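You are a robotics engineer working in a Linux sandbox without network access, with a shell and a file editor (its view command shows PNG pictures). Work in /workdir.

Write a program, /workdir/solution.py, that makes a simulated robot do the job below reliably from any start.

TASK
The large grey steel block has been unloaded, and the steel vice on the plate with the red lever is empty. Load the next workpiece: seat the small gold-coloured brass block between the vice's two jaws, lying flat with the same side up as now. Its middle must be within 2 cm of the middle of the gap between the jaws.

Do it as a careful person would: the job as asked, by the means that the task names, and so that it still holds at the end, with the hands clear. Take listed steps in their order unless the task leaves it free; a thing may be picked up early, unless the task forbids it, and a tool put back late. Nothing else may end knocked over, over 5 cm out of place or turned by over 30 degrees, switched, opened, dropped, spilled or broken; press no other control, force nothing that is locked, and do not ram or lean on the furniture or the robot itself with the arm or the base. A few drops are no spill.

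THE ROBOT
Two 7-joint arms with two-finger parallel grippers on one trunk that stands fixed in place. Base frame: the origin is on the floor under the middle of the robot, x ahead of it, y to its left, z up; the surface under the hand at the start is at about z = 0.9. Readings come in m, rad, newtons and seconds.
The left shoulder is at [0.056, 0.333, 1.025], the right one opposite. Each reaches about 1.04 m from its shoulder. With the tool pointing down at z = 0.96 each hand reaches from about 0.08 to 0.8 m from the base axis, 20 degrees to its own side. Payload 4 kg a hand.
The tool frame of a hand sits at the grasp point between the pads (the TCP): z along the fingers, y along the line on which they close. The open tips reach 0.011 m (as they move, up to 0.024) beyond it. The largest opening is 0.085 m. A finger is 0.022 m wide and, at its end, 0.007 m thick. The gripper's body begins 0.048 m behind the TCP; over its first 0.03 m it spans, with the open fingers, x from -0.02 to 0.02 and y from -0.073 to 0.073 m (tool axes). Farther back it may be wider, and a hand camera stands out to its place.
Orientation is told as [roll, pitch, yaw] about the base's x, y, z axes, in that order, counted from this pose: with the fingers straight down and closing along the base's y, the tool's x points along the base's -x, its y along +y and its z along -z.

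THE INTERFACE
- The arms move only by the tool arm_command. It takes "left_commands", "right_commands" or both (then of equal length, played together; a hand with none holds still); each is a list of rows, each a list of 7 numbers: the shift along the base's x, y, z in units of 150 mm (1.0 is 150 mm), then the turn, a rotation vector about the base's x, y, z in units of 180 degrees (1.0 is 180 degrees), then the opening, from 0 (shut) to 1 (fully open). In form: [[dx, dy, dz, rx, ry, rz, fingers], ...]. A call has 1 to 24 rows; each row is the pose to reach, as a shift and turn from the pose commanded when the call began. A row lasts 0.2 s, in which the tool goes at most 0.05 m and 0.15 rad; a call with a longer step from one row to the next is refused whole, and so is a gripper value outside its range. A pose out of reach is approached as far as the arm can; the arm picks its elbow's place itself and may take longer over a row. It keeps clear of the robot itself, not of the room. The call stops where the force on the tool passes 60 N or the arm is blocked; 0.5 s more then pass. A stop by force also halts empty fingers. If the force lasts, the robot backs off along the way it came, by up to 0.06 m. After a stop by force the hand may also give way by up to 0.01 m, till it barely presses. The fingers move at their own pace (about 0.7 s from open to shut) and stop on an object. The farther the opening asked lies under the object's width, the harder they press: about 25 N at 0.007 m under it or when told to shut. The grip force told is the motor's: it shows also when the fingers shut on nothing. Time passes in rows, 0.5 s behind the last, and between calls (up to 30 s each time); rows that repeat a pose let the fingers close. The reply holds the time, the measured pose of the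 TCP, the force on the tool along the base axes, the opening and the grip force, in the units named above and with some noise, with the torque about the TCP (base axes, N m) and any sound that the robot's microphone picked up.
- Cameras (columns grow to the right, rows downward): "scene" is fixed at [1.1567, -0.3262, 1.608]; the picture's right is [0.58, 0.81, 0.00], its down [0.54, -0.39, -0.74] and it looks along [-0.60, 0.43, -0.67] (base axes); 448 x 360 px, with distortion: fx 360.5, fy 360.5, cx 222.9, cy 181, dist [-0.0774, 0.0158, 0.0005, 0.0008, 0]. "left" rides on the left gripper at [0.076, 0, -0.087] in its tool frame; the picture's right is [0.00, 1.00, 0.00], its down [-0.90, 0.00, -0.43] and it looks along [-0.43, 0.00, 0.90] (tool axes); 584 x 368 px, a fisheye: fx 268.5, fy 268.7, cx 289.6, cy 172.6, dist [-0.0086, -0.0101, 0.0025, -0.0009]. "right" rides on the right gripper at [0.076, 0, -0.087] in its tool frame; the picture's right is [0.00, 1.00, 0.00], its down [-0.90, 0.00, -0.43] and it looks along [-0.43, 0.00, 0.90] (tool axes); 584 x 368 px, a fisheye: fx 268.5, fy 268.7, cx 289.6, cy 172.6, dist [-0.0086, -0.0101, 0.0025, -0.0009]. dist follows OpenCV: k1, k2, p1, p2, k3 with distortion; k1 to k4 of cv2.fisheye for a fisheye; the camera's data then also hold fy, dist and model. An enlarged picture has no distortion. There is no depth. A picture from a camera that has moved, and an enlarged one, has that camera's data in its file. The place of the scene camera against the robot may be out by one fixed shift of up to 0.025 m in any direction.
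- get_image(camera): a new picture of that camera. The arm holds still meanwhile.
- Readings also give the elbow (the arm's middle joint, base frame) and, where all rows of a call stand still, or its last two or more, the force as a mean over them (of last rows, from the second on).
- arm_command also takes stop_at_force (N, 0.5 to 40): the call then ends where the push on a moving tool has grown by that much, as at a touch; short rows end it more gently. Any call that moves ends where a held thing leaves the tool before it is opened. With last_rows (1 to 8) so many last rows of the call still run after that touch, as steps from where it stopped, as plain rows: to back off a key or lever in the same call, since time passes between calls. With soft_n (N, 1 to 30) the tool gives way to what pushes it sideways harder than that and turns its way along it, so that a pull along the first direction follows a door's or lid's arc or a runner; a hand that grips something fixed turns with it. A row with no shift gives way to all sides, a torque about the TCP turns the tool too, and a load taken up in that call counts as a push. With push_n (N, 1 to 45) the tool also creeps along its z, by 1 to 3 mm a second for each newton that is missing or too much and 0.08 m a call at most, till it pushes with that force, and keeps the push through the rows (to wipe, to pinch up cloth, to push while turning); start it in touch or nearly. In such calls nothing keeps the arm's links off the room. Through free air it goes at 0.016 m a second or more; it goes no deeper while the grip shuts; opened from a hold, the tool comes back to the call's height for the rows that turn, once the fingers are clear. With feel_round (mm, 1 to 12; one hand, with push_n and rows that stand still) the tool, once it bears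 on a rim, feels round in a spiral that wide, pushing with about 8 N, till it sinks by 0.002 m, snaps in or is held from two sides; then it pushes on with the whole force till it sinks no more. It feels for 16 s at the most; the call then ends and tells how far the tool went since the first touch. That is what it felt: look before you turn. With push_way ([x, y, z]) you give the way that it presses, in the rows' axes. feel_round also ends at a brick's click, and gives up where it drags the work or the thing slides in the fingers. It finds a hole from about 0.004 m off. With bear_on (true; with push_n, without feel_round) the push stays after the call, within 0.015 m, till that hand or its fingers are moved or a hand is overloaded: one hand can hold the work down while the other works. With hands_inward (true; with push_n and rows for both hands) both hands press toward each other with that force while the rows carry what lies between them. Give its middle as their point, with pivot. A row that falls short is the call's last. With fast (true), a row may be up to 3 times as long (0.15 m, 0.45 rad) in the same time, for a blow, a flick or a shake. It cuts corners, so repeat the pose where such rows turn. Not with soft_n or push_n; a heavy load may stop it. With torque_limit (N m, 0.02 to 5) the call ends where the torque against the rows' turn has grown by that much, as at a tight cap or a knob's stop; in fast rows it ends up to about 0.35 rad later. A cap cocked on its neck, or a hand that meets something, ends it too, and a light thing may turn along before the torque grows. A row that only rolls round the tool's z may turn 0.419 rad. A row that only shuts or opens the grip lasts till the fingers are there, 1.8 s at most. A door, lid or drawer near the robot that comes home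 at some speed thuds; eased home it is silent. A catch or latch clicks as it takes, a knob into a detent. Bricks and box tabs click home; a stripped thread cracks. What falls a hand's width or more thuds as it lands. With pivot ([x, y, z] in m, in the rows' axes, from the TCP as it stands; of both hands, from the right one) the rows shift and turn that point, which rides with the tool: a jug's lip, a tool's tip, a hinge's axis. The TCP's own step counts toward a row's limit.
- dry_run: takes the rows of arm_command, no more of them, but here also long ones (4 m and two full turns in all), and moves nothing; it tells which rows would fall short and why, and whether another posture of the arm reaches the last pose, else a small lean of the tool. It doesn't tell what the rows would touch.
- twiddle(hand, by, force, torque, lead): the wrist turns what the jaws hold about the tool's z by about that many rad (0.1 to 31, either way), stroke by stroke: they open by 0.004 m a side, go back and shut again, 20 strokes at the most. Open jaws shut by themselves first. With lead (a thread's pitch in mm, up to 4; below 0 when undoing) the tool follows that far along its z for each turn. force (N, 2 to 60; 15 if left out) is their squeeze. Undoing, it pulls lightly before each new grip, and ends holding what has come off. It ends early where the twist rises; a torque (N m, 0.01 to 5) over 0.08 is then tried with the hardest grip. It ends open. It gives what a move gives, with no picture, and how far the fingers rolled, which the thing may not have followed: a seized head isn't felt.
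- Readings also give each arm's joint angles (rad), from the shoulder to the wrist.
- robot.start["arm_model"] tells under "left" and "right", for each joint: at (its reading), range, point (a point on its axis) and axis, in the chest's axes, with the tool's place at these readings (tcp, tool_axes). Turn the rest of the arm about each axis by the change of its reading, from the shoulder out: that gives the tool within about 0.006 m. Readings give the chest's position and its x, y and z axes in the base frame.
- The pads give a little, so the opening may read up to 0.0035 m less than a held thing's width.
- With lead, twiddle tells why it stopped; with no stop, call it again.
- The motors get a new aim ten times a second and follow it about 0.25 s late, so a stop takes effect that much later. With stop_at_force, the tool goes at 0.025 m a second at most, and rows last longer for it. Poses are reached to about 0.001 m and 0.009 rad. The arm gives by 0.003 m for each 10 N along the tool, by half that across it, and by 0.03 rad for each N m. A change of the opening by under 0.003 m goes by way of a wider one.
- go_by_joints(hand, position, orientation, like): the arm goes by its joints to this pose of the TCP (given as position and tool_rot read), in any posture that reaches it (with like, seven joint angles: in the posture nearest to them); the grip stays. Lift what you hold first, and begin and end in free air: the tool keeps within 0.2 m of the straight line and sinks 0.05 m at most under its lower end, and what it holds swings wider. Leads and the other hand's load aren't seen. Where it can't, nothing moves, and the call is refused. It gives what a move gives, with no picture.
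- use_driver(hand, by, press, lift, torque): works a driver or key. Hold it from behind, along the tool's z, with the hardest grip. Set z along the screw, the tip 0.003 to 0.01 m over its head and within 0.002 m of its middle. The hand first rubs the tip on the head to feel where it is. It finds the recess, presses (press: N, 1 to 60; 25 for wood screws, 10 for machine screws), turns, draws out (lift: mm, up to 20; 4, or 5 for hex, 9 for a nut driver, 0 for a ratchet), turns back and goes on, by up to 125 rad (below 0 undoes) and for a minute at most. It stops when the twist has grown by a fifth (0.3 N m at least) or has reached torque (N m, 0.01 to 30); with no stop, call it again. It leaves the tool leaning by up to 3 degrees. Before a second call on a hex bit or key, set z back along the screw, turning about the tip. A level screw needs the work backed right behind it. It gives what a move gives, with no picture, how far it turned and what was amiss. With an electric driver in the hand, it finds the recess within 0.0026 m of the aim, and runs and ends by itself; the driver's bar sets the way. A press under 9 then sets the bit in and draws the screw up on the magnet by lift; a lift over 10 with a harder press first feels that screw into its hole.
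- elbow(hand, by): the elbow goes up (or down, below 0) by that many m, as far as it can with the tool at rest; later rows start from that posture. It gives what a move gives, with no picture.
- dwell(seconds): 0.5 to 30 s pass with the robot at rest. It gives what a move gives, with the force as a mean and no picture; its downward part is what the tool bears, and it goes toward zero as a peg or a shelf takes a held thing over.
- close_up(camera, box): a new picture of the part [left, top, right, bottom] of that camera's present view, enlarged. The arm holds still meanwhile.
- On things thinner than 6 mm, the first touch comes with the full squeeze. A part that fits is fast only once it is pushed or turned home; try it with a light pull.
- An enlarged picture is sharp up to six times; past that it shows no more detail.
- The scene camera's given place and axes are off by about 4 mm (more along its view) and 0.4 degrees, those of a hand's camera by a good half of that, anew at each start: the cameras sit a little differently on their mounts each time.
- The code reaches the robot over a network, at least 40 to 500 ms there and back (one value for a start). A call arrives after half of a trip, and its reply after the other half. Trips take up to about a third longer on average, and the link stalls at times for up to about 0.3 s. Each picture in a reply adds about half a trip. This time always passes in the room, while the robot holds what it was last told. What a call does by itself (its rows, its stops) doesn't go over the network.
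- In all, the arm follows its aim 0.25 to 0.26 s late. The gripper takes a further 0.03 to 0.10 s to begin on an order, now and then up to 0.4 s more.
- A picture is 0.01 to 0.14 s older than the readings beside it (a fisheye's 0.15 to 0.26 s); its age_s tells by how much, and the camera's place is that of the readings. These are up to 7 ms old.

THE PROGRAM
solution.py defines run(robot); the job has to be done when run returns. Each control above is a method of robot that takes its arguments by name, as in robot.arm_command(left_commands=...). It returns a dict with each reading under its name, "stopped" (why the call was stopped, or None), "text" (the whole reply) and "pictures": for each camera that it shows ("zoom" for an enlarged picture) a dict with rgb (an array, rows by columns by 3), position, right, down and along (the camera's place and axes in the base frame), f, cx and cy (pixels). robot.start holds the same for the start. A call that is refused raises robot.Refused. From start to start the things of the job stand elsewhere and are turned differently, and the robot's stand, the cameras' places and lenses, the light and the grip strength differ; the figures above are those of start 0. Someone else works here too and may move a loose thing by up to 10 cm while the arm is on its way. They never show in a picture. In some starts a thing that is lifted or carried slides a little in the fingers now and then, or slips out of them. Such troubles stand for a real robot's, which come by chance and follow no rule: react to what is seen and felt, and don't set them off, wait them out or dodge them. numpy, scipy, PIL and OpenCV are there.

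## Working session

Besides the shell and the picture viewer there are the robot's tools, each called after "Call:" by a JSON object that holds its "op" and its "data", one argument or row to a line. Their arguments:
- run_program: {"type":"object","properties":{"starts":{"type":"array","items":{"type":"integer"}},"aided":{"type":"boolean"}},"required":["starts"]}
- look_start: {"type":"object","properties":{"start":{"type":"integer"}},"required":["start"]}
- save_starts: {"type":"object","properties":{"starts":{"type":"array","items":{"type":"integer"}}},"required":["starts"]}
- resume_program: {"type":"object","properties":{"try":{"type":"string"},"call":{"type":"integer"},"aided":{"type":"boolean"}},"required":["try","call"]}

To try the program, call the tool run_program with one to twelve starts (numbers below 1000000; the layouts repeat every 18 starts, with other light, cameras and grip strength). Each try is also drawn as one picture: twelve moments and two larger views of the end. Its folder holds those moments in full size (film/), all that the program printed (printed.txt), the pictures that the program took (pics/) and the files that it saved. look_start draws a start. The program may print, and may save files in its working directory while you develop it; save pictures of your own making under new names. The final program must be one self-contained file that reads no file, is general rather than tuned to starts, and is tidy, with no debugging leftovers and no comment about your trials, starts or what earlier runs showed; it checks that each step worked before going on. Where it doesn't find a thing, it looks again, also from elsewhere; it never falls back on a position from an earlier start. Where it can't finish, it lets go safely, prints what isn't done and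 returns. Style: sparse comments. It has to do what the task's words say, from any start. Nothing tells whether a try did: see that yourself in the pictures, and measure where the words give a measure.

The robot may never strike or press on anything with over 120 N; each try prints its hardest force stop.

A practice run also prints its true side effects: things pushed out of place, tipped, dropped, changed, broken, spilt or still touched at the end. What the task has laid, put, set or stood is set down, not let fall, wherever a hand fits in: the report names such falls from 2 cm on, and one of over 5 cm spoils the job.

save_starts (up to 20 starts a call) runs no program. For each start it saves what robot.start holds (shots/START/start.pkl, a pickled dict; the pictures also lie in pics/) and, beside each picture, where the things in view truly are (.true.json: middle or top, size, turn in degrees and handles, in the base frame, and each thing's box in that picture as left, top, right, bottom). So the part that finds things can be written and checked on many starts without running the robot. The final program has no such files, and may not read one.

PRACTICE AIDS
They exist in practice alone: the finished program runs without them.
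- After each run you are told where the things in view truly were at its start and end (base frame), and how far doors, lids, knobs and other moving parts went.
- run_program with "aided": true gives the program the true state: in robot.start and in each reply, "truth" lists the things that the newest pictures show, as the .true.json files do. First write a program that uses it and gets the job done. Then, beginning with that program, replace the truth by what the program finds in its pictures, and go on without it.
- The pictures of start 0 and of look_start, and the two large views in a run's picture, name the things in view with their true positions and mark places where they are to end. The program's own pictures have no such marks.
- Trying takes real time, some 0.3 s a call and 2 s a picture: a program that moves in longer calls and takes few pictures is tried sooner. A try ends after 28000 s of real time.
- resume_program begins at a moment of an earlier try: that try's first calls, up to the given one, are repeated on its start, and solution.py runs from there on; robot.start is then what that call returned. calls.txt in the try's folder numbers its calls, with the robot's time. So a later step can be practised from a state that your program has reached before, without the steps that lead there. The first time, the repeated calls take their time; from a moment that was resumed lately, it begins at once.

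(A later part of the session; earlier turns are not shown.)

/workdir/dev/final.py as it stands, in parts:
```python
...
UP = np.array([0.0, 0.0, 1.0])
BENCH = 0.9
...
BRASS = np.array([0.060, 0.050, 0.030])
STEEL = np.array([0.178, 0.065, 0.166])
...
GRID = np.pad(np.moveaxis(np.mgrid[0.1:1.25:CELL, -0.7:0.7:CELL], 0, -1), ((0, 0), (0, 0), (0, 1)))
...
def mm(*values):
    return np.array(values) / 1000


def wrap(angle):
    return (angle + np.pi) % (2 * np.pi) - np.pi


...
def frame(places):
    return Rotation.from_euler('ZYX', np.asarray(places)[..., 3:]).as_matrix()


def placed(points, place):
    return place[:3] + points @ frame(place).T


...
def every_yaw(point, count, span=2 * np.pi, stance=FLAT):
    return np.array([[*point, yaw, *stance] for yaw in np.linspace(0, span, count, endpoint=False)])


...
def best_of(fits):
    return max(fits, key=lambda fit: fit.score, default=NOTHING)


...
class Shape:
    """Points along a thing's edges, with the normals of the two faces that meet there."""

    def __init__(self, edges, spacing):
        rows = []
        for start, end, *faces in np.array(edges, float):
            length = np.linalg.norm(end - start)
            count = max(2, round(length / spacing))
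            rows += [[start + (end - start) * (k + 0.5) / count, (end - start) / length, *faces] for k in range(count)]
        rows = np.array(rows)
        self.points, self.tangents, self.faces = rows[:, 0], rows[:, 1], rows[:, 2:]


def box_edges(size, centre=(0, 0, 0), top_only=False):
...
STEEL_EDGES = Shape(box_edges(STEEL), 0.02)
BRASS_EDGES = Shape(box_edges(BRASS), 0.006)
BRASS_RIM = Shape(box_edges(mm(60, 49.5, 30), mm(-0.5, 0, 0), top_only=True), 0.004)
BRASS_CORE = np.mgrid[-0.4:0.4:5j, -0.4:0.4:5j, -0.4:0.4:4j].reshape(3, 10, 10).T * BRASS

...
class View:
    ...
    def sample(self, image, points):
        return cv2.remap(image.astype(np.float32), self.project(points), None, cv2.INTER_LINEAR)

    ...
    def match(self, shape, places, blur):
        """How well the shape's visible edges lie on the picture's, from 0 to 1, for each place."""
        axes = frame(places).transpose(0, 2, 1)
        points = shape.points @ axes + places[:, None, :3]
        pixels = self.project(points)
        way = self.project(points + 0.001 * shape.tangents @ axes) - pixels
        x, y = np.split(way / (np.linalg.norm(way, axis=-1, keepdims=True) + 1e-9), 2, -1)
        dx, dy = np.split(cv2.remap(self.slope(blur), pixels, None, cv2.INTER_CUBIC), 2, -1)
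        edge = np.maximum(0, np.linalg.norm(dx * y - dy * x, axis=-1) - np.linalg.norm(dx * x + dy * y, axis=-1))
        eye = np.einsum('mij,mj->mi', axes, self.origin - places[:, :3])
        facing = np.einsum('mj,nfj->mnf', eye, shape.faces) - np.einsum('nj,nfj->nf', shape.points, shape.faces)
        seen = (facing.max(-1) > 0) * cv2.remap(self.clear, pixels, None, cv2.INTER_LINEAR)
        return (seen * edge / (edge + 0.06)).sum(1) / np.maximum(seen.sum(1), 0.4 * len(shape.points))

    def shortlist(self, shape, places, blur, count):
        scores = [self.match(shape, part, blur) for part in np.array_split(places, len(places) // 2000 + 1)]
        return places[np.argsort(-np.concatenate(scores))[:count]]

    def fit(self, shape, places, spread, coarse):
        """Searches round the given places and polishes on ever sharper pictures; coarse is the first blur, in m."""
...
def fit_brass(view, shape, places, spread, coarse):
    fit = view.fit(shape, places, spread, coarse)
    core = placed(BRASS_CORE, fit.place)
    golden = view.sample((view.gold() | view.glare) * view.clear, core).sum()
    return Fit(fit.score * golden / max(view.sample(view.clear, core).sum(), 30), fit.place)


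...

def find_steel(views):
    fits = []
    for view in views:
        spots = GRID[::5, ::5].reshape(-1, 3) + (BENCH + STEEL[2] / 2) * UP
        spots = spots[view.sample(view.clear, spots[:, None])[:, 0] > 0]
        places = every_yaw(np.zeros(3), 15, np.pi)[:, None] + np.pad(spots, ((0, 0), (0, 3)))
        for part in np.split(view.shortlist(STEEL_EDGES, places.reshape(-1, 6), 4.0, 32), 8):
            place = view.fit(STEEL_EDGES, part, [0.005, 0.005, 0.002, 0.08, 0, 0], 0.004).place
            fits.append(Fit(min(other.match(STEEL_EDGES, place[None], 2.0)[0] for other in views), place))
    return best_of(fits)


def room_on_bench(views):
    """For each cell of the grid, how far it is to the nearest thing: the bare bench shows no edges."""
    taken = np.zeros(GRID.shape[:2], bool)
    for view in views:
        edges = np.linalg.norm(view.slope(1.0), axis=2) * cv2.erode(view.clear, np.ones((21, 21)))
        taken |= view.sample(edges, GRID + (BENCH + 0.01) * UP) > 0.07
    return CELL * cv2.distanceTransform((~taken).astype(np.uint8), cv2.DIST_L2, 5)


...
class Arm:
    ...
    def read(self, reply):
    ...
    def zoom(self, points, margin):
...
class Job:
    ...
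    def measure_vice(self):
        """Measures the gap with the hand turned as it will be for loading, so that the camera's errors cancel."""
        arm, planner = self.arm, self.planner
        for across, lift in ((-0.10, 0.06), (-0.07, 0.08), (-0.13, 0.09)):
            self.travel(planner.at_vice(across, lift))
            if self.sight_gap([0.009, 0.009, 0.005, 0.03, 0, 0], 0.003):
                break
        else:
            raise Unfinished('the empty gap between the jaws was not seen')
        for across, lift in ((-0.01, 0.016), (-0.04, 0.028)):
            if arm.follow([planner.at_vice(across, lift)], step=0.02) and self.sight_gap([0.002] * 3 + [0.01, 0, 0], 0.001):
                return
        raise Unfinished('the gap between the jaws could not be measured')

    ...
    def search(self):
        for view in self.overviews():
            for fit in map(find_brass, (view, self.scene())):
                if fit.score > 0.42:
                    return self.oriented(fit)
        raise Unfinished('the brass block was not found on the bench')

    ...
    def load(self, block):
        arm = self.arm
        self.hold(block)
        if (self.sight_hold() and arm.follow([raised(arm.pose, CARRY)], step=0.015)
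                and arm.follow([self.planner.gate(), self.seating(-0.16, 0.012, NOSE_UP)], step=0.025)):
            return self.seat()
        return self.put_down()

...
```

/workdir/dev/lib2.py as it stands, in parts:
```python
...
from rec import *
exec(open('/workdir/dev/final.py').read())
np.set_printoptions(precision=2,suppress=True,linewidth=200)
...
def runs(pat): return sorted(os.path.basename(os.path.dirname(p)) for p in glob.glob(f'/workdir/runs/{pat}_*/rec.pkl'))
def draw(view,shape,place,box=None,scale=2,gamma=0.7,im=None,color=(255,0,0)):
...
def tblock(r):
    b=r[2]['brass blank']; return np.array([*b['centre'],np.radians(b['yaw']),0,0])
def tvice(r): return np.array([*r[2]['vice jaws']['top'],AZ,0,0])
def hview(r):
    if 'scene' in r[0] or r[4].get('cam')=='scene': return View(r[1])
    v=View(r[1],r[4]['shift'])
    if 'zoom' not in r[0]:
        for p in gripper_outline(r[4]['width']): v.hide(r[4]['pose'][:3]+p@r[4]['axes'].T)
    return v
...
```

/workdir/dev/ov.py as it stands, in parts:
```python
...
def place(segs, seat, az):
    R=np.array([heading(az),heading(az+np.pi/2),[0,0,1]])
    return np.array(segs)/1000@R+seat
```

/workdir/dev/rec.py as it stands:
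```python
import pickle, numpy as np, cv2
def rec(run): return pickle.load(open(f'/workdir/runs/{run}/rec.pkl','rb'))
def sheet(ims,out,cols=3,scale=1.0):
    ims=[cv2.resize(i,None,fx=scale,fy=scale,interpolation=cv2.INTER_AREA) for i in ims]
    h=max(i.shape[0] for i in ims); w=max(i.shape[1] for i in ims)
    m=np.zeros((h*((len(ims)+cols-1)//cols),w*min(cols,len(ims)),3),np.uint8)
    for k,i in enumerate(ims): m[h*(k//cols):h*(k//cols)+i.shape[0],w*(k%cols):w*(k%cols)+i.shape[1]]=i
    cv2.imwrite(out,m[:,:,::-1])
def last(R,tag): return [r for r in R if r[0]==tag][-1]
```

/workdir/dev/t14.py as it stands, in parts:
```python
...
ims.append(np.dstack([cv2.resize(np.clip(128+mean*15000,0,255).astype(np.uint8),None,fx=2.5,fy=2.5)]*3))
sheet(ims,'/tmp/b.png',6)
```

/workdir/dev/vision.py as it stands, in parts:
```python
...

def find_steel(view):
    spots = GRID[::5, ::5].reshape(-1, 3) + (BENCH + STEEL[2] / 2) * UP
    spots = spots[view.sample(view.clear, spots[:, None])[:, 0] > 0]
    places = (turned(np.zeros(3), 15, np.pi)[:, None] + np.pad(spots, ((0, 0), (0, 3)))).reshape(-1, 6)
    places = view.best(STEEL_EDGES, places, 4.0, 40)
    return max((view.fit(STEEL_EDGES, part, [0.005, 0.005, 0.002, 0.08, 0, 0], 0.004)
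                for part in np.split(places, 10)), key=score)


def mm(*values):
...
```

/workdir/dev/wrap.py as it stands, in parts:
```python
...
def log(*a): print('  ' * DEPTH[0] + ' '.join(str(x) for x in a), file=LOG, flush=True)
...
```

```bash
cd /workdir; for s in 38 45; do echo == $s; grep "PIC left\|< plan\|< oriented\|STOP\|stopped" runs/015_start$s/log.txt | sed -e 's/ q \[[^]]*\]//' -e 's/np.float64//g' -e 's/array//g' | cut -c1-170; done; cd dev; cat > t15.py <<'E'
from lib2 import *
G=np.moveaxis(np.mgrid[0.5:-0.5:120j,0.5:-0.5:100j,0.5:0.5:1j][...,0],0,-1)*BRASS
def pattern(v,place,s1=1.0,s2=5):
    g=np.log(v.sample(cv2.GaussianBlur(v.picture['rgb'].astype(np.float32).mean(2),(0,0),1.0),placed(G,place))+10)[6:-6,6:-6]
    return cv2.GaussianBlur(g,(0,0),s1)-cv2.GaussianBlur(g,(0,0),s2)
ims=[]
for run in runs('015'):
    for r in rec(run):
        b=r[2]['brass blank']
        if 'zoom' in r[0] and r[4]['where'][-1]!='sight_gap' and not 5<b['tilt']<175:
            v=hview(r); T=tblock(r)
            f=fit_brass(v,BRASS_RIM,T,[0.004,0.004,0.003,0.02,0.02,0],0.002)
            p=pattern(v,f.place)
            im=np.dstack([cv2.resize(np.clip(128+p*9000,0,255).astype(np.uint8),None,fx=2.5,fy=2.5)]*3)
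            cv2.putText(im,f"{run[-2:]} {r[0][:-5]} t{b['tilt']} {f.score:.2f}",(2,15),0,0.5,(255,0,0),2); ims.append(im)
sheet(ims,'/tmp/b.png',7)
E
python3 t15.py
```

```text
== 38
  #5 PIC left [0.623, 0.014, 0.915] -126.0 0
  #7 PIC left [0.623, 0.014, 0.915] -126.0 0
  #9 PIC left [0.623, 0.014, 0.915] -126.0 0
  < plan Plan(cost=(0.9392164121832753), pick=([ 0.6215,  0.0169,  0.9267, -0.6293,  0.4189]), put=([0.5697, 0.0789, 0.9267, 0.1922, 0.4189]), width=(0.06)) 
    #17 PIC left [0.623, 0.014, 0.915] -126.0 0
    < oriented [0.6229 0.0152 0.9121 0.9297 0.     3.1416] 
      #24 t=63.8 arm 18 [0.57   0.0786 0.9271] [ 0.003  0.422 -2.953] F [0.6, -0.8, -5.5] w 0.0599 stopped in row 13 (left hand): the force on the tool changed by as much
      #27 PIC left [0.57, 0.079, 0.915] -79.0 0
      < oriented [0.5692 0.0803 0.9124 1.7598 0.     3.1416] 
  < plan Plan(cost=(0.9288099147693066), pick=([ 0.5678,  0.0876,  0.9267, -1.3818, -0.4887]), put=([ 0.5678,  0.0876,  0.9226, -1.3818,  1.0821]), width=(0.05)) 
    #30 PIC left [0.57, 0.079, 0.915] -79.0 0
    < oriented [0.57   0.0799 0.9132 1.7608 0.     3.1416] 
      #38 t=97.0 arm 17 [0.5681 0.0877 0.9206] [0.    1.08  1.761] F [0.4, 1.1, -4.0] w 0.0501 stopped in row 14 (left hand): the force on the tool changed by as much as 
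      #41 PIC left [0.57, 0.076, 0.93] 2.0 90
      < oriented [0.5711 0.0753 0.9282 4.8963 1.5708 0.    ] 
  < plan Plan(cost=(0.7980958855531352), pick=([0.5703, 0.0752, 0.9258, 0.1839, 0.2094]), put=([ 0.5298,  0.052 ,  0.9258, -1.3786,  0.2094]), width=(0.03)) 
    #44 PIC left [0.57, 0.076, 0.93] -116.0 90
    < oriented [0.5696 0.0762 0.929  4.91   1.5708 0.    ] 
      #52 t=127.6 arm 17 [0.5294 0.0529 0.9261] [0.    0.21  1.765] F [-0.4, 0.6, -5.6] w 0.0327 stopped in row 13 (left hand): the force on the tool changed by as much a
      #55 PIC left [0.529, 0.052, 0.93] 26.0 90
      < oriented [0.5289 0.053  0.9278 3.3063 1.5708 0.    ] 
  < plan Plan(cost=(0.851368846350595), pick=([0.5174, 0.0511, 0.9226, 0.1648, 1.0821]), put=([ 0.5174,  0.0511,  0.9267,  0.1648, -0.4887]), width=(0.05)) 
    #58 PIC left [0.529, 0.052, 0.93] 26.0 90
    < oriented [0.5291 0.0541 0.9283 3.3029 1.5708 0.    ] 
      #66 t=158.8 arm 18 [0.518  0.051  0.9277] [-0.002 -0.489 -2.974] F [0.3, -1.3, -6.0] w 0.05 stopped in row 13 (left hand): the force on the tool changed by as much 
      #69 PIC left [0.525, 0.052, 0.915] 10.0 180
      < oriented [0.5229 0.0527 0.9121 0.1647 0.     0.    ] 
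  < plan Plan(cost=(0.4460189632447757), pick=([0.5197, 0.0521, 0.9242, 0.1647, 0.9425]), put=None, width=(0.05)) 
    #72 PIC left [0.525, 0.052, 0.915] 10.0 180
    < oriented [0.5247 0.0534 0.9141 0.168  0.     0.    ] 
    #79 t=180.4 arm 18 [0.7487 0.1031 0.997 ] [-0.003  0.974  2.844] F [0.5, 0.9, 3.2] w 0.0002 stopped in row 14 (left hand): the held thing left the tool; the commanded
        #82 PIC left [0.525, 0.053, 0.933] 10.0 180
        < oriented None 
        #84 PIC left [0.525, 0.053, 0.933] 10.0 180
        < oriented [0.6957 0.0973 0.9096 0.052  0.     0.    ] 
  < plan Plan(cost=(0.10111590107516194), pick=([0.6925, 0.0972, 0.9242, 0.052 , 0.9425]), put=None, width=(0.05)) 
    #87 PIC left [0.525, 0.053, 0.933] 10.0 180
    < oriented [0.6945 0.0989 0.9141 0.0548 0.     0.    ] 
          #97 t=212.1 arm 17 [0.7502 0.0997 0.9802] [-0.018  1.009  2.833] F [-1.6, -0.8, -4.0] w 0.0497 stopped in row 5 (left hand): the force on the tool changed by as
          #100 PIC left [0.758, 0.1, 0.915] -13.0 180
          < oriented [0.7599 0.1008 0.9118 2.9146 0.     0.    ] 
  < plan Plan(cost=(0.3886114724803901), pick=([ 0.7567,  0.1015,  0.9242, -0.227 ,  0.9425]), put=None, width=(0.05)) 
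    #103 PIC left [0.758, 0.1, 0.915] -13.0 180
    < oriented [0.7587 0.1016 0.9139 2.9119 0.     0.    ] 
        #117 t=251.1 arm 20 [0.8967 0.0507 1.0411] [0.    0.874 2.842] F [-0.7, -0.4, -2.3] w 0.05 stopped in row 10 (left hand): the force on the tool changed by as much
== 45
  #5 PIC left [0.36, 0.0, 0.915] -98.0 0
  #7 PIC left [0.36, 0.0, 0.915] -98.0 0
  #9 PIC left [0.36, 0.0, 0.915] -98.0 0
  < plan Plan(cost=(0.888734163115787), pick=([ 0.3572,  0.0019,  0.9258, -0.116 ,  0.2094]), put=([ 0.5296,  0.053 ,  0.9258, -1.38  ,  0.2094]), width=(0.06)) 
    #17 PIC left [0.36, 0.0, 0.915] -98.0 0
    < oriented [0.3606 0.0014 0.915  1.4395 0.     3.1416] 
      #24 t=64.5 arm 18 [0.5306 0.0532 0.9265] [-0.002  0.208  1.763] F [0.1, -0.5, -6.4] w 0.0596 stopped in row 12 (left hand): the force on the tool changed by as much
      #27 PIC left [0.53, 0.054, 0.915] -169.0 0
      < oriented [0.5323 0.055  0.9133 0.1946 0.     3.1416] 
  < plan Plan(cost=(0.9502251631581907), pick=([ 0.525 ,  0.0536,  0.9267,  0.1946, -0.4887]), put=([0.525 , 0.0536, 0.9226, 0.1946, 1.0821]), width=(0.05)) 
    #30 PIC left [0.53, 0.054, 0.915] -169.0 0
    < oriented [0.5302 0.0552 0.9142 0.1929 0.     3.1416] 
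      #38 t=98.2 arm 17 [0.5251 0.0538 0.9226] [ 0.002  1.089 -2.951] F [0.3, 1.4, -4.0] w 0.0499 stopped in row 13 (left hand): the force on the tool changed by as much 
      #41 PIC left [0.537, 0.056, 0.93] 164.0 90
      < oriented [0.5371 0.0571 0.929  0.1776 1.5708 0.    ] 
  < plan Plan(cost=(0.9243404647952577), pick=([0.5363, 0.057 , 0.9258, 0.1776, 0.2094]), put=([ 0.5427,  0.0908,  0.9258, -1.38  ,  0.2094]), width=(0.05)) 
    #44 PIC left [0.537, 0.056, 0.93] 164.0 90
    < oriented [0.537  0.0579 0.9282 0.1927 1.5708 0.    ] 
      #52 t=127.0 arm 18 [0.5431 0.0912 0.9269] [-0.007  0.213  1.754] F [-0.2, -0.2, -5.1] w 0.0542 stopped in row 13 (left hand): the force on the tool changed by as mu
      #55 PIC left [0.543, 0.09, 0.93] 126.0 90
      < oriented [0.5447 0.0909 0.9278 4.8922 1.5708 0.    ] 
  < plan Plan(cost=(0.9347749938584846), pick=([ 0.546 ,  0.0835,  0.9267, -1.391 , -0.4887]), put=([ 0.546 ,  0.0835,  0.9226, -1.391 ,  1.0821]), width=(0.05)) 
    #58 PIC left [0.543, 0.09, 0.93] 126.0 90
    < oriented [0.5447 0.0913 0.9293 4.8955 1.5708 0.    ] 
      #66 t=154.9 arm 18 [0.5456 0.0829 0.9223] [-0.005  1.086  1.75 ] F [1.0, 0.0, -4.0] w 0.0536 stopped in row 14 (left hand): the force on the tool changed by as much
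      #69 PIC left [0.545, 0.085, 0.915] -79.0 180
      < oriented [0.5467 0.0852 0.9134 1.7664 0.     0.    ] 
  < plan Plan(cost=(0.6855917547920464), pick=([ 0.5461,  0.0884,  0.9242, -1.3751,  0.9425]), put=None, width=(0.05)) 
    #72 PIC left [0.545, 0.085, 0.915] -79.0 180
    < oriented [0.5468 0.0862 0.9152 1.7548 0.     0.    ] 
        #86 t=190.3 arm 20 [0.8938 0.0524 1.0389] [0.005 0.92  2.848] F [1.2, -0.9, -4.1] w 0.0503 stopped in row 6 (left hand): the force on the tool changed by as much 
        #92 t=197.9 arm 20 [0.8958 0.0521 1.0366] [0.005 0.948 2.848] F [-0.6, -0.2, -3.7] w 0.0503 stopped in row 8 (left hand): the force on the tool changed by as much
```

View /tmp/b.png

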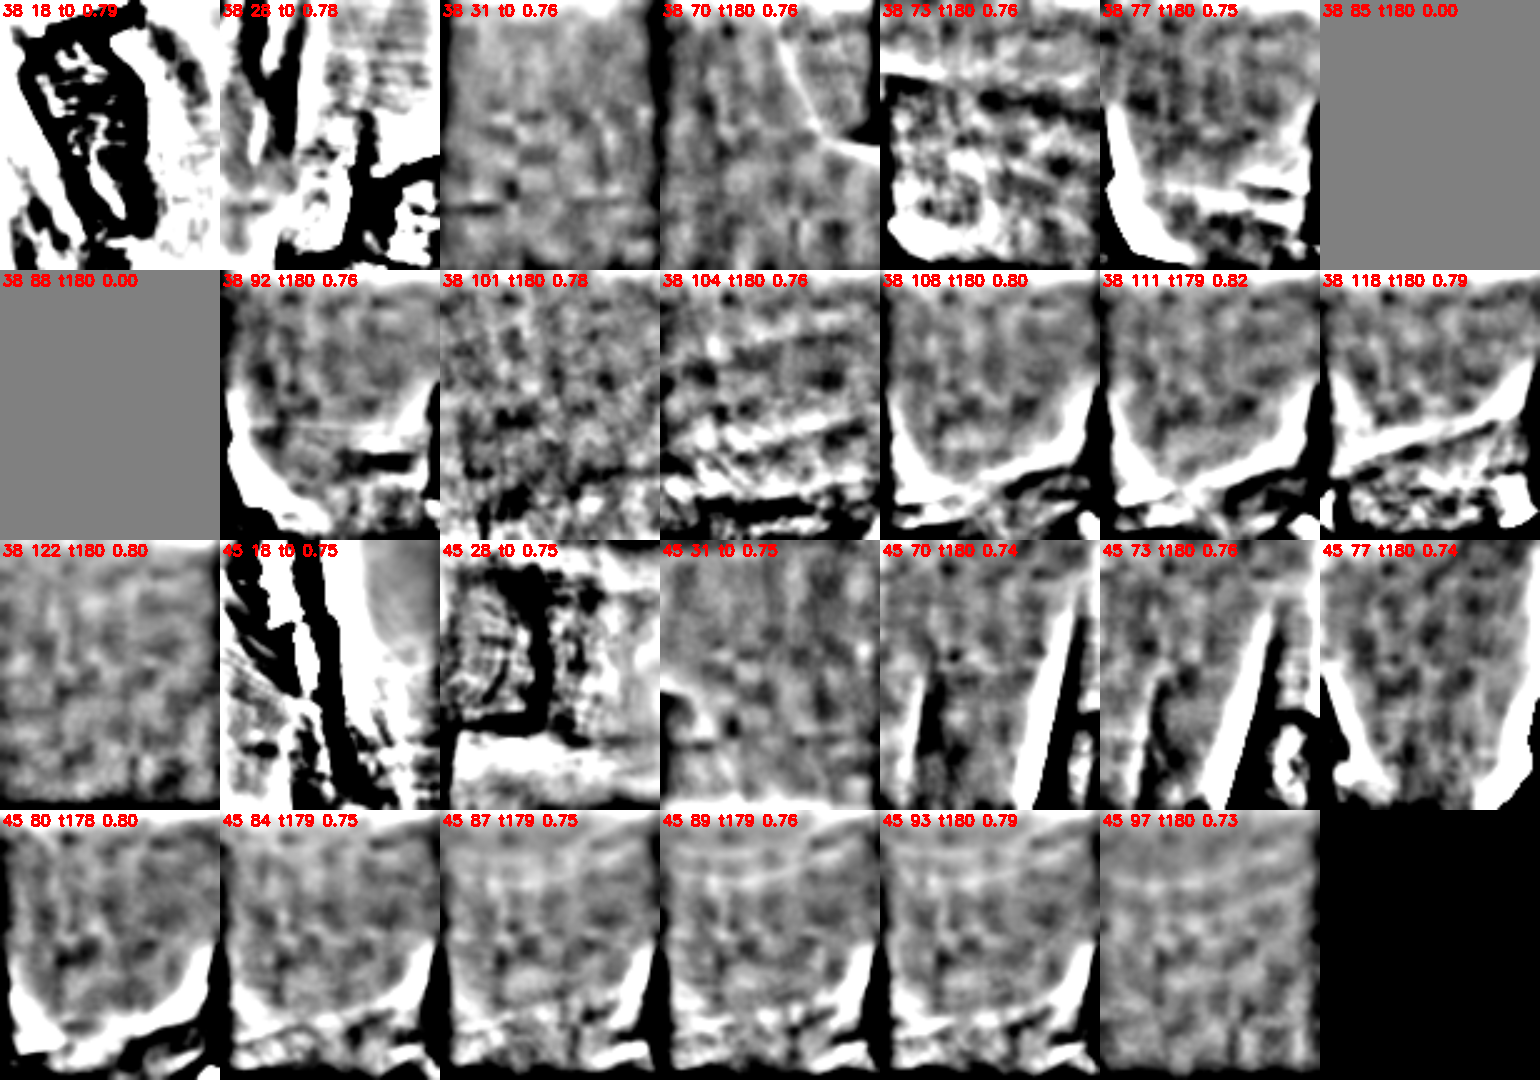

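```bash
cd /workdir/dev; cat > t16.py <<'E'
from lib2 import *
import pickle,re
G=np.moveaxis(np.mgrid[0.46:-0.46:110j,0.45:-0.45:90j,0.5:0.5:1j][...,0],0,-1)*BRASS
out=[]
for run in runs('01[3-5]'):
    L=open(f'/workdir/runs/{run}/log.txt').read().split('\n')
    for r in rec(run):
        b=r[2]['brass blank']
        if 'zoom' in r[0] and r[4]['where'][-1]!='sight_gap' and not 3<b['tilt']<177:
            v=hview(r); T=tblock(r)
            if abs(wrap(T[3]-r[4]['pose'][3]))>1.6: T[3]+=np.pi
            f=fit_brass(v,BRASS_RIM,T,[0.004,0.004,0.003,0.02,0.01,0],0.002)
            if f.score<0.5: continue
            rgb=np.dstack([v.sample(cv2.GaussianBlur(v.picture['rgb'][...,c].astype(np.float32),(0,0),1.0),placed(G,f.place)) for c in range(3)])
            out.append(dict(run=run,tag=r[0],where=r[4]['where'],up=b['tilt']<90,rgb=rgb,tilt=r[4]['pose'][4],z=b['centre'][2]))
pickle.dump(out,open('/tmp/pat.pkl','wb'))
E
python3 t16.py; cat > t17.py <<'E'
import pickle,numpy as np,cv2,itertools
from rec import sheet
np.set_printoptions(precision=2,suppress=True,linewidth=200)
D=pickle.load(open('/tmp/pat.pkl','rb'))
B=lambda a,s:cv2.GaussianBlur(a,(0,0),s)
def marks(rgb,s1,s2,w,eps,pw,ch):
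    g=np.log(rgb@np.array(ch,np.float32)+10)
    h=B(g,s1)-B(g,s2)
    h=h-B(h,s2*2) if pw[1] else h
    e=B(h*h,w)
    return h/(e+eps**2)**pw[0]
def corr(a,b):
    best=-1
    for bb in (b,b[::-1,::-1]):
        best=max(best,cv2.matchTemplate(a.astype(np.float32),np.ascontiguousarray(bb[3:-3,3:-3]).astype(np.float32),cv2.TM_CCOEFF_NORMED).max())
    return best
if __name__=='__main__':
    S=[d for d in D if d['where'][-2:]==['load','sight_hold']]
    print(len(S),sum(not d['up'] for d in S))
    res=[]
    for s1,s2,w,eps,pw,ch in itertools.product((1,1.6,2.2),(2.5,4),(2.5,5),(0.001,0.002),((0.5,0),(1,0),(1,1),(1.5,1)),((.33,.33,.33),)):
        if s2<s1*1.5: continue
        M=[marks(d['rgb'],s1,s2,w,eps,pw,ch) for d in S]
        same=[];diff=[]
        for i,j in itertools.combinations(range(len(S)),2):
            c=corr(M[i],M[j]); (same if S[i]['up']==S[j]['up'] else diff).append(c)
            diff.append(corr(M[i],M[j][:,::-1])) if (i+j)%3==0 else 0
        same=np.array(same);diff=np.array(diff)
        th=np.percentile(diff,98)
        res.append(((same<th).mean(),(s1,s2,w,eps,pw,ch),np.percentile(same,[2,10,50]),np.percentile(diff,[50,90,98,100])))
    for r in sorted(res,key=lambda r:r[0])[:14]: print('%.3f'%r[0],*r[1:])
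E
time python3 t17.py
```

```text
27 4
0.000 (1, 2.5, 2.5, 0.001, (0.5, 0), (0.33, 0.33, 0.33)) [0.3  0.33 0.43] [0.1  0.16 0.2  0.34]
0.000 (1, 2.5, 2.5, 0.001, (1, 0), (0.33, 0.33, 0.33)) [0.28 0.31 0.4 ] [0.09 0.13 0.16 0.16]
0.000 (1, 2.5, 2.5, 0.001, (1, 1), (0.33, 0.33, 0.33)) [0.25 0.29 0.41] [0.08 0.12 0.14 0.15]
0.000 (1, 2.5, 2.5, 0.001, (1.5, 1), (0.33, 0.33, 0.33)) [0.17 0.21 0.33] [0.08 0.12 0.14 0.16]
0.000 (1, 2.5, 2.5, 0.002, (0.5, 0), (0.33, 0.33, 0.33)) [0.3  0.32 0.41] [0.11 0.19 0.23 0.39]
0.000 (1, 2.5, 2.5, 0.002, (1, 0), (0.33, 0.33, 0.33)) [0.32 0.37 0.47] [0.1  0.14 0.17 0.2 ]
0.000 (1, 2.5, 2.5, 0.002, (1, 1), (0.33, 0.33, 0.33)) [0.32 0.35 0.46] [0.09 0.13 0.17 0.18]
0.000 (1, 2.5, 2.5, 0.002, (1.5, 1), (0.33, 0.33, 0.33)) [0.27 0.31 0.43] [0.09 0.12 0.15 0.16]
0.000 (1, 2.5, 5, 0.001, (0.5, 0), (0.33, 0.33, 0.33)) [0.32 0.36 0.45] [0.1  0.17 0.22 0.36]
0.000 (1, 2.5, 5, 0.001, (1, 0), (0.33, 0.33, 0.33)) [0.31 0.35 0.45] [0.1  0.16 0.19 0.23]
0.000 (1, 2.5, 5, 0.001, (1, 1), (0.33, 0.33, 0.33)) [0.29 0.33 0.46] [0.1  0.14 0.16 0.18]
0.000 (1, 2.5, 5, 0.001, (1.5, 1), (0.33, 0.33, 0.33)) [0.22 0.25 0.39] [0.09 0.15 0.17 0.2 ]
0.000 (1, 2.5, 5, 0.002, (0.5, 0), (0.33, 0.33, 0.33)) [0.3  0.34 0.42] [0.11 0.18 0.24 0.41]
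0.000 (1, 2.5, 5, 0.002, (1, 0), (0.33, 0.33, 0.33)) [0.35 0.39 0.49] [0.1  0.15 0.19 0.22]
real	0m41.525s
user	0m41.452s
sys	0m0.052s
```

```bash
cd /workdir/dev; cat > t18.py <<'E'
from lib2 import *
import re,pickle
from multiprocessing import Pool
def cases():
    out=[]
    for run in runs('01[3-9]')+runs('02[0-9]'):
        L=open(f'/workdir/runs/{run}/log.txt').read()
        for r in rec(run):
            if 'zoom' in r[0] and r[4]['where'][-1] in('sight_hold','inspect_vice') and 'brass blank' in r[3]:
                m=re.search(r'#%s PIC zoom[^\n]*\n *= fit_brass ([\d.]+) \[([^\]]*)\]'%r[0][:-5],L)
                out.append((run,r,np.array(m.group(2).split(),float)))
    return out
def make_slope(wg,wy):
    def slope(self, blur):
        if blur not in self.slopes:
            grey = self.rgb.mean(2)
            image = cv2.GaussianBlur(np.dstack([wg*grey, wy*(self.rgb[..., 0] - self.rgb[..., 2])]), (0, 0), blur)
            scale = blur / 8 / (cv2.GaussianBlur(grey, (0, 0), 4 + 2 * blur) + 30)
            self.slopes[blur] = np.dstack([cv2.Sobel(image, -1, 1, 0), cv2.Sobel(image, -1, 0, 1)]) * scale[..., None]
        return self.slopes[blur]
    return slope
VAR={'base':(1,1),'y1':(0,1),'y2':(0,2),'y.5':(0,.5),'g.05':(.05,1)}
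def job(c):
    run,r,old=c; res={}
    g=old.copy(); g[4:]=0; b=r[2]['brass blank']
    g[:3]=placed(mm(-30,0,15),old)-frame(g)@mm(-30,0,15)
    for k,w in VAR.items():
        View.slope=make_slope(*w)
        f=fit_brass(hview(r),BRASS_RIM,g,[0.005,0.002,0.012,0.008,0.12,0],0.002); res[k]=f
    return run,r[0],r[4]['where'][-1],b,res
if __name__=='__main__':
    cv2.setNumThreads(1)
    C=cases(); print(len(C))
    with Pool(2) as p: R=p.map(job,C)
    pickle.dump([(a,b,c,d,{k:tuple(f) for k,f in e.items()}) for a,b,c,d,e in R],open('/tmp/rim.pkl','wb'))
    for k in VAR:
        P=np.array([np.degrees(x[4][k].place[4]) for x in R]); T=np.array([min(x[3]['tilt'],180-x[3]['tilt']) for x in R]); S=np.array([x[4][k].score for x in R])
        e=np.abs(P)-T; z=T==0
        print(k,'flat: mean %.2f sd %.2f'%(P[z].mean(),P[z].std()),'n>1.5:',(abs(e)>1.5).sum(),'n>2.5',(abs(e)>2.5).sum(),'score',np.percentile(S,[0,5,50]))
        print('    ',[(x[0][-5:],x[1][:-5],t,round(p,1)) for x,p,t,ee in zip(R,P.tolist(),T.tolist(),e) if abs(ee)>1.5][:14])
E
export OMP_NUM_THREADS=1 OPENBLAS_NUM_THREADS=1; time python3 t18.py
```

```text
114
base flat: mean -0.03 sd 1.43 n>1.5: 6 n>2.5 6 score [0.22 0.71 0.78]
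     [('art19', '51', 0, -8.1), ('art37', '43', 43, 10.7), ('art37', '78', 0, -4.4), ('art37', '90', 0, -5.1), ('art37', '102', 0, -3.1), ('art38', '95', 58, -25.7)]
y1 flat: mean 0.24 sd 0.42 n>1.5: 2 n>2.5 2 score [0.23 0.54 0.69]
     [('art37', '43', 43, -8.7), ('art38', '95', 58, -27.1)]
y2 flat: mean 0.25 sd 0.44 n>1.5: 2 n>2.5 2 score [0.35 0.69 0.82]
     [('art37', '43', 43, 1.5), ('art38', '95', 58, -26.7)]
y.5 flat: mean 0.24 sd 0.41 n>1.5: 2 n>2.5 2 score [0.16 0.39 0.53]
     [('art37', '43', 43, -8.7), ('art38', '95', 58, -26.8)]
g.05 flat: mean 0.25 sd 0.40 n>1.5: 2 n>2.5 2 score [0.24 0.55 0.69]
     [('art37', '43', 43, -9.2), ('art38', '95', 58, -26.0)]
real	1m51.454s
user	3m25.946s
sys	0m3.692s
```

```bash
cd /workdir/dev; python3 - <<'E'
s=open('final.py').read()
def rep(a,b):
    global s
    assert s.count(a)==1,a
    s=s.replace(a,b)
rep('''    """Points along a thing's edges, with the normals of the two faces that meet there."""

    def __init__(self, edges, spacing):
        rows = []
''','''    """Points along a thing's edges, with the normals of the two faces that meet there."""

    def __init__(self, edges, spacing, brightness=1.0, yellowness=1.0):
        self.weights = np.float32([brightness, yellowness] * 2)
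        rows = []
''')
rep("cv2.remap(self.slope(blur), pixels, None, cv2.INTER_CUBIC), 2, -1)","cv2.remap(self.slope(blur), pixels, None, cv2.INTER_CUBIC) * shape.weights, 2, -1)")
rep("top_only=True), 0.004)\n","top_only=True), 0.004, brightness=0.0, yellowness=1.5)\n")
open('final.py','w').write(s)
E
cat > t19.py <<'E'
from t18 import *
V={}
for run in runs('01[3-9]')+runs('02[0-9]'):
    L=open(f'/workdir/runs/{run}/log.txt').read()
    V[run]=np.array(re.findall(r'< sight_gap True \[([^\]]*)\]',L)[-1].split(),float)
SH={f'{l}x{w}':Shape(box_edges(mm(l,w,30),top_only=True),0.004,0,1.5) for l,w in eval(sys.argv[1])}
def job2(c):
    run,r,old=c; b=r[2]['brass blank']; v=hview(r); out={}
    g=old.copy(); g[4:]=0; g[:3]=placed(mm(-30,0,15),old)-frame(g)@mm(-30,0,15)
    tv=tvice(r); tru=(np.array(b['centre'])-tv[:3])@frame(tv)
    for k,sh in SH.items():
        f=fit_brass(v,sh,g,[0.005,0.002,0.012,0.008,0.12,0],0.002)
        out[k]=[*(((f.place[:3]-V[run][:3])@frame(V[run])-tru)*1000),np.degrees(f.place[4]),f.score]
    return run,r[4]['where'][-1],b['tilt']%180,out
if __name__=='__main__':
    cv2.setNumThreads(1)
    C=[c for c in cases() if abs(c[2][2]-1.027)<0.01 and np.hypot(*(c[2][:2]-V[c[0]][:2]))<0.01]; print(len(C))
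    with Pool(2) as p: R=p.map(job2,C)
    for k in SH:
        for w in ('sight_hold','inspect_vice'):
            per={}
            for run,ww,t,o in R:
                if ww==w and t==0: per.setdefault(run,[]).append(o[k])
            A=np.array([np.mean(x,0) for x in per.values()])
            print(k,w,len(A),'mean',A.mean(0),'sd',A.std(0),'min score',A[:,4].min().round(2))
E
export OMP_NUM_THREADS=1 OPENBLAS_NUM_THREADS=1; time python3 t19.py "[(60,49.5),(60,50),(59.5,49.5),(59.5,50)]"
```

```text
68
60x49.5 sight_hold 13 mean [-0.14  0.24 -0.06 -0.09  0.77] sd [0.26 0.44 0.36 0.34 0.03] min score 0.71
60x49.5 inspect_vice 16 mean [-0.39  0.17  0.28  0.47  0.73] sd [0.34 0.37 0.31 0.27 0.05] min score 0.61
60x50 sight_hold 13 mean [ 0.2   0.25 -0.89 -1.11  0.77] sd [0.33 0.43 0.37 0.28 0.03] min score 0.72
60x50 inspect_vice 16 mean [ 0.37  0.18 -1.05 -0.64  0.73] sd [0.37 0.37 0.31 0.26 0.05] min score 0.61
59.5x49.5 sight_hold 13 mean [-0.13  0.24  0.12 -0.92  0.77] sd [0.31 0.44 0.38 0.27 0.03] min score 0.72
59.5x49.5 inspect_vice 16 mean [-0.29  0.17  0.38 -0.46  0.73] sd [0.34 0.37 0.32 0.25 0.05] min score 0.61
59.5x50 sight_hold 13 mean [ 0.24  0.25 -0.66 -2.08  0.76] sd [0.33 0.43 0.38 0.29 0.03] min score 0.72
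59.5x50 inspect_vice 16 mean [ 0.48  0.18 -0.94 -1.61  0.73] sd [0.38 0.37 0.32 0.29 0.05] min score 0.61
real	0m44.581s
user	1m20.234s
sys	0m0.429s
```

```bash
cd /workdir/dev; sed -i 's/box_edges(mm(60, 49.5, 30), mm(-0.5, 0, 0), top_only=True)/box_edges(mm(60, 49.5, 30), top_only=True)/' final.py; cat > t20.py <<'E'
from lib2 import *
import re
ims=[]
for run in runs(sys.argv[1]):
    L=open(f'/workdir/runs/{run}/log.txt').read(); R=rec(run); T=R[3][2]
    out=[run]
    for n,key,f in (('steel','large grey steel block','centre'),('vice','vice jaws','top')):
        m=re.findall(r'= find_%s ([\d.]+) \[([^\]]*)\]'%n,L)
        p=np.array(m[-1][1].split(),float); out+=[n,len(m),m[-1][0],(p[:3]-T[key][f])*1000]
    print(*out)
E
python3 t20.py '01[2-5]'; python3 - <<'E'
from lib2 import *
ims=[]
for run in ['013_start22','014_start36','014_start44','014_start45']:
    R=rec(run); c=R[3][2]['large grey steel block']['centre']
    for r in R[:3]: ims.append(draw(hview(r),STEEL_EDGES,np.array([*c,np.pi/2,0,0]),scale=1))
sheet(ims,'/tmp/a.png',3)
E
```

```text
012_start19 steel 1 0.51 [ 0.   0.3 -0.1] vice 1 0.42 [ 4.2 -3.3  0.4]
012_start22 steel 1 0.31 [227.3  -8.2  -1.8] vice 1 0.45 [ 5.4 -1.6 -5. ]
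013_start19 steel 1 0.5 [-0.3  1.6 -1.3] vice 1 0.42 [ 8.4 -3.2 -2.1]
013_start22 steel 1 0.24 [-0.2  1.3 -2.3] vice 1 0.44 [ 3.9 -0.6 -8.1]
013_start23 steel 1 0.32 [230.6  -7.6  -4.9] vice 1 0.48 [ 5.3  0.9 -3.1]
013_start33 steel 1 0.26 [1.2 6.2 0.5] vice 1 0.5 [ 2.8  3.9 -4. ]
014_start36 steel 1 0.62 [0.3 0.7 0.9] vice 1 0.44 [7.2 0.7 2.6]
014_start37 steel 1 0.45 [-0.2 -3.4 -7.5] vice 1 0.47 [ 8.8 -7.8 -7.1]
014_start38 steel 1 0.37 [0.9 2.6 0.9] vice 1 0.47 [-1.2  1.3  1. ]
014_start39 steel 1 0.26 [ 2.2  4.  -1.5] vice 1 0.43 [ 9.6  0.4 -4. ]
014_start40 steel 1 0.25 [ 2.   4.3 -3.3] vice 1 0.47 [ 7.6 -0.5 -2.2]
014_start41 steel 1 0.22 [-0.9  0.6 -1.1] vice 1 0.47 [ 2.8 -2.9 -1.5]
014_start42 steel 1 0.29 [218.1  -7.6   1.2] vice 1 0.47 [-2.1  3.1  0.9]
014_start43 steel 1 0.29 [ 0.8  2.1 -3.6] vice 1 0.48 [ 4.6 -0.4 -7.2]
014_start44 steel 1 0.27 [225.3 236.2  -1.2] vice 1 0.44 [-2.  -1.9  3.6]
014_start45 steel 1 0.36 [1.6 2.6 3. ] vice 1 0.46 [ 7.  -0.1 -7.1]
014_start46 steel 1 0.24 [217.5  -9.3   6.2] vice 1 0.49 [ 2.1 -0.3 -7. ]
014_start47 steel 1 0.37 [ 1.1 -0.7 -2.4] vice 1 0.46 [ 2.7 -1.5 -4.4]
015_start38 steel 1 0.37 [1.5 2.1 1.8] vice 1 0.49 [ 6.3  0.5 -6.1]
015_start45 steel 1 0.36 [1.6 2.6 3.1] vice 1 0.46 [ 7.   0.  -7.6]
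```

View /tmp/a.png

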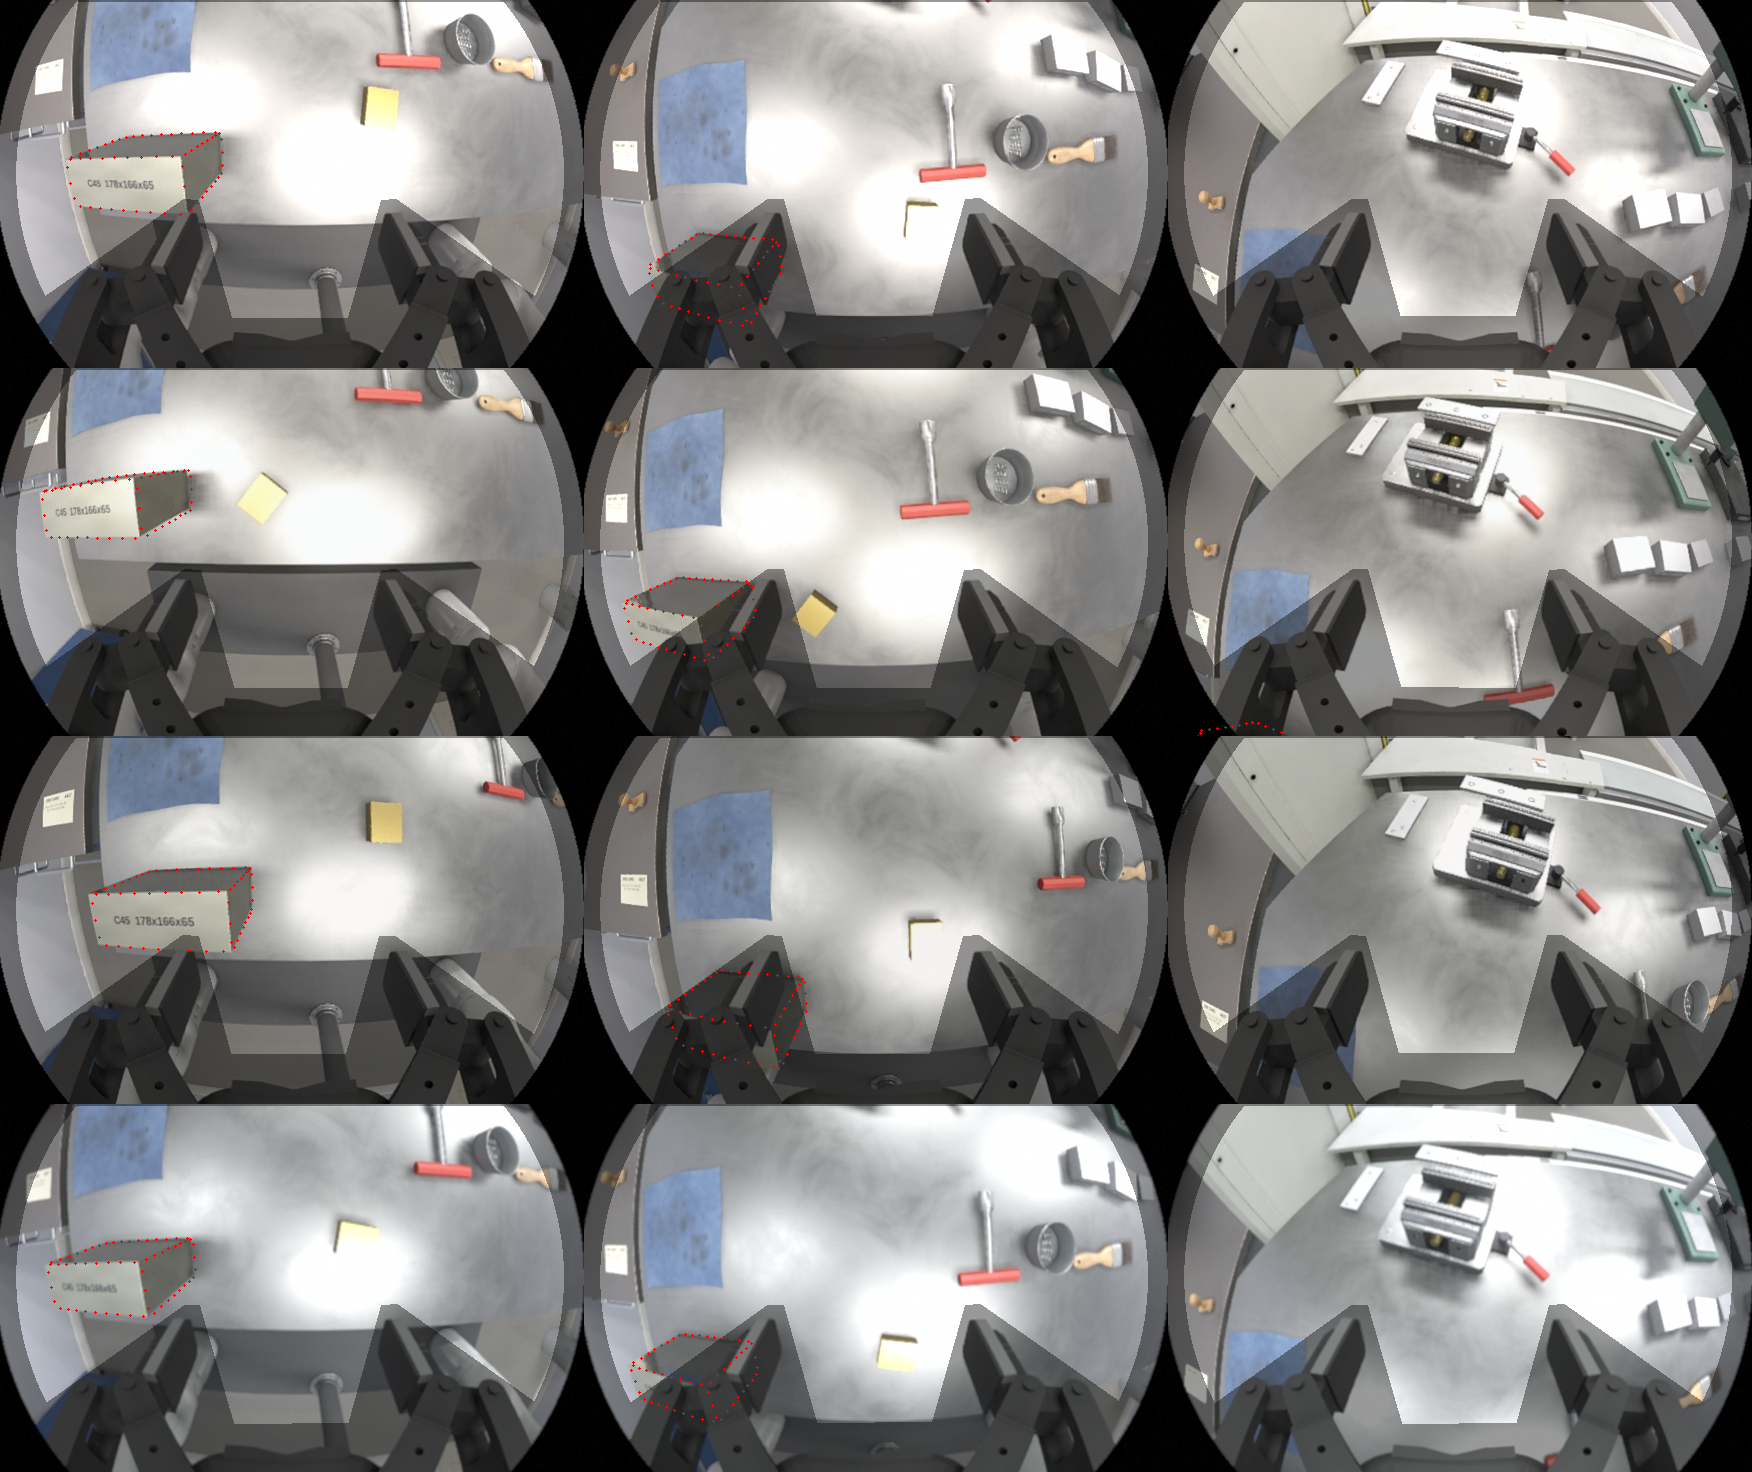

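```bash
cd /workdir/dev; python3 - <<'E'
s=open('final.py').read()
a=s.index("def find_steel(views):"); b=s.index("def room_on_bench")
s=s[:a]+'''def find_steel(view):
    spots = GRID[::5, ::5].reshape(-1, 3) + (BENCH + STEEL[2] / 2) * UP
    spots = spots[view.sample(view.clear, spots[:, None])[:, 0] > 0]
    places = every_yaw(np.zeros(3), 15, np.pi)[:, None] + np.pad(spots, ((0, 0), (0, 3)))
    return best_of(view.fit(STEEL_EDGES, part, [0.005, 0.005, 0.002, 0.08, 0, 0], 0.004)
                   for part in np.split(view.shortlist(STEEL_EDGES, places.reshape(-1, 6), 4.0, 32), 8))


'''+s[b:]
open('final.py','w').write(s)
E
cat > t21.py <<'E'
from lib2 import *
from multiprocessing import Pool
def job(run):
    R=rec(run); c=np.array(R[3][2]['large grey steel block']['centre']); out=[run]
    for r in (R[0],R[1],R[3]):
        t=time.time(); f=find_steel(hview(r)); out.append('%.2f %4.0f mm (%.0fs) |'%(f.score,1000*np.linalg.norm(f.place[:2]-c[:2]),time.time()-t))
    return out
if __name__=='__main__':
    cv2.setNumThreads(1)
    with Pool(2) as p:
        for o in p.map(job,runs(sys.argv[1])): print(*o)
E
export OMP_NUM_THREADS=1 OPENBLAS_NUM_THREADS=1; time python3 t21.py '01[34]'
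```

```text
013_start19 0.65    3 mm (3s) | 0.49    2 mm (3s) | 0.57  756 mm (3s) |
013_start22 0.59    2 mm (3s) | 0.39  414 mm (3s) | 0.52   13 mm (3s) |
013_start23 0.59    4 mm (3s) | 0.40  414 mm (3s) | 0.44  330 mm (3s) |
013_start33 0.59    7 mm (3s) | 0.40  417 mm (3s) | 0.52  690 mm (3s) |
014_start36 0.63    5 mm (3s) | 0.60    3 mm (3s) | 0.54  464 mm (2s) |
014_start37 0.63    3 mm (3s) | 0.39  262 mm (3s) | 0.46   13 mm (3s) |
014_start38 0.59    3 mm (3s) | 0.42  114 mm (3s) | 0.51   14 mm (3s) |
014_start39 0.57    5 mm (3s) | 0.39  416 mm (3s) | 0.46  315 mm (3s) |
014_start40 0.55    5 mm (3s) | 0.38  417 mm (3s) | 0.44  333 mm (2s) |
014_start41 0.57    1 mm (3s) | 0.40  413 mm (3s) | 0.53  663 mm (3s) |
014_start42 0.60    5 mm (3s) | 0.41  413 mm (3s) | 0.45  791 mm (3s) |
014_start43 0.59    3 mm (3s) | 0.40  413 mm (3s) | 0.44  332 mm (2s) |
014_start44 0.61    2 mm (3s) | 0.42  420 mm (3s) | 0.47  247 mm (3s) |
014_start45 0.52    3 mm (2s) | 0.34  839 mm (3s) | 0.55   12 mm (4s) |
014_start46 0.56    3 mm (3s) | 0.40  413 mm (3s) | 0.45  584 mm (3s) |
014_start47 0.58    2 mm (3s) | 0.37  230 mm (3s) | 0.47  254 mm (3s) |
real	1m9.390s
user	2m11.517s
sys	0m1.102s
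```

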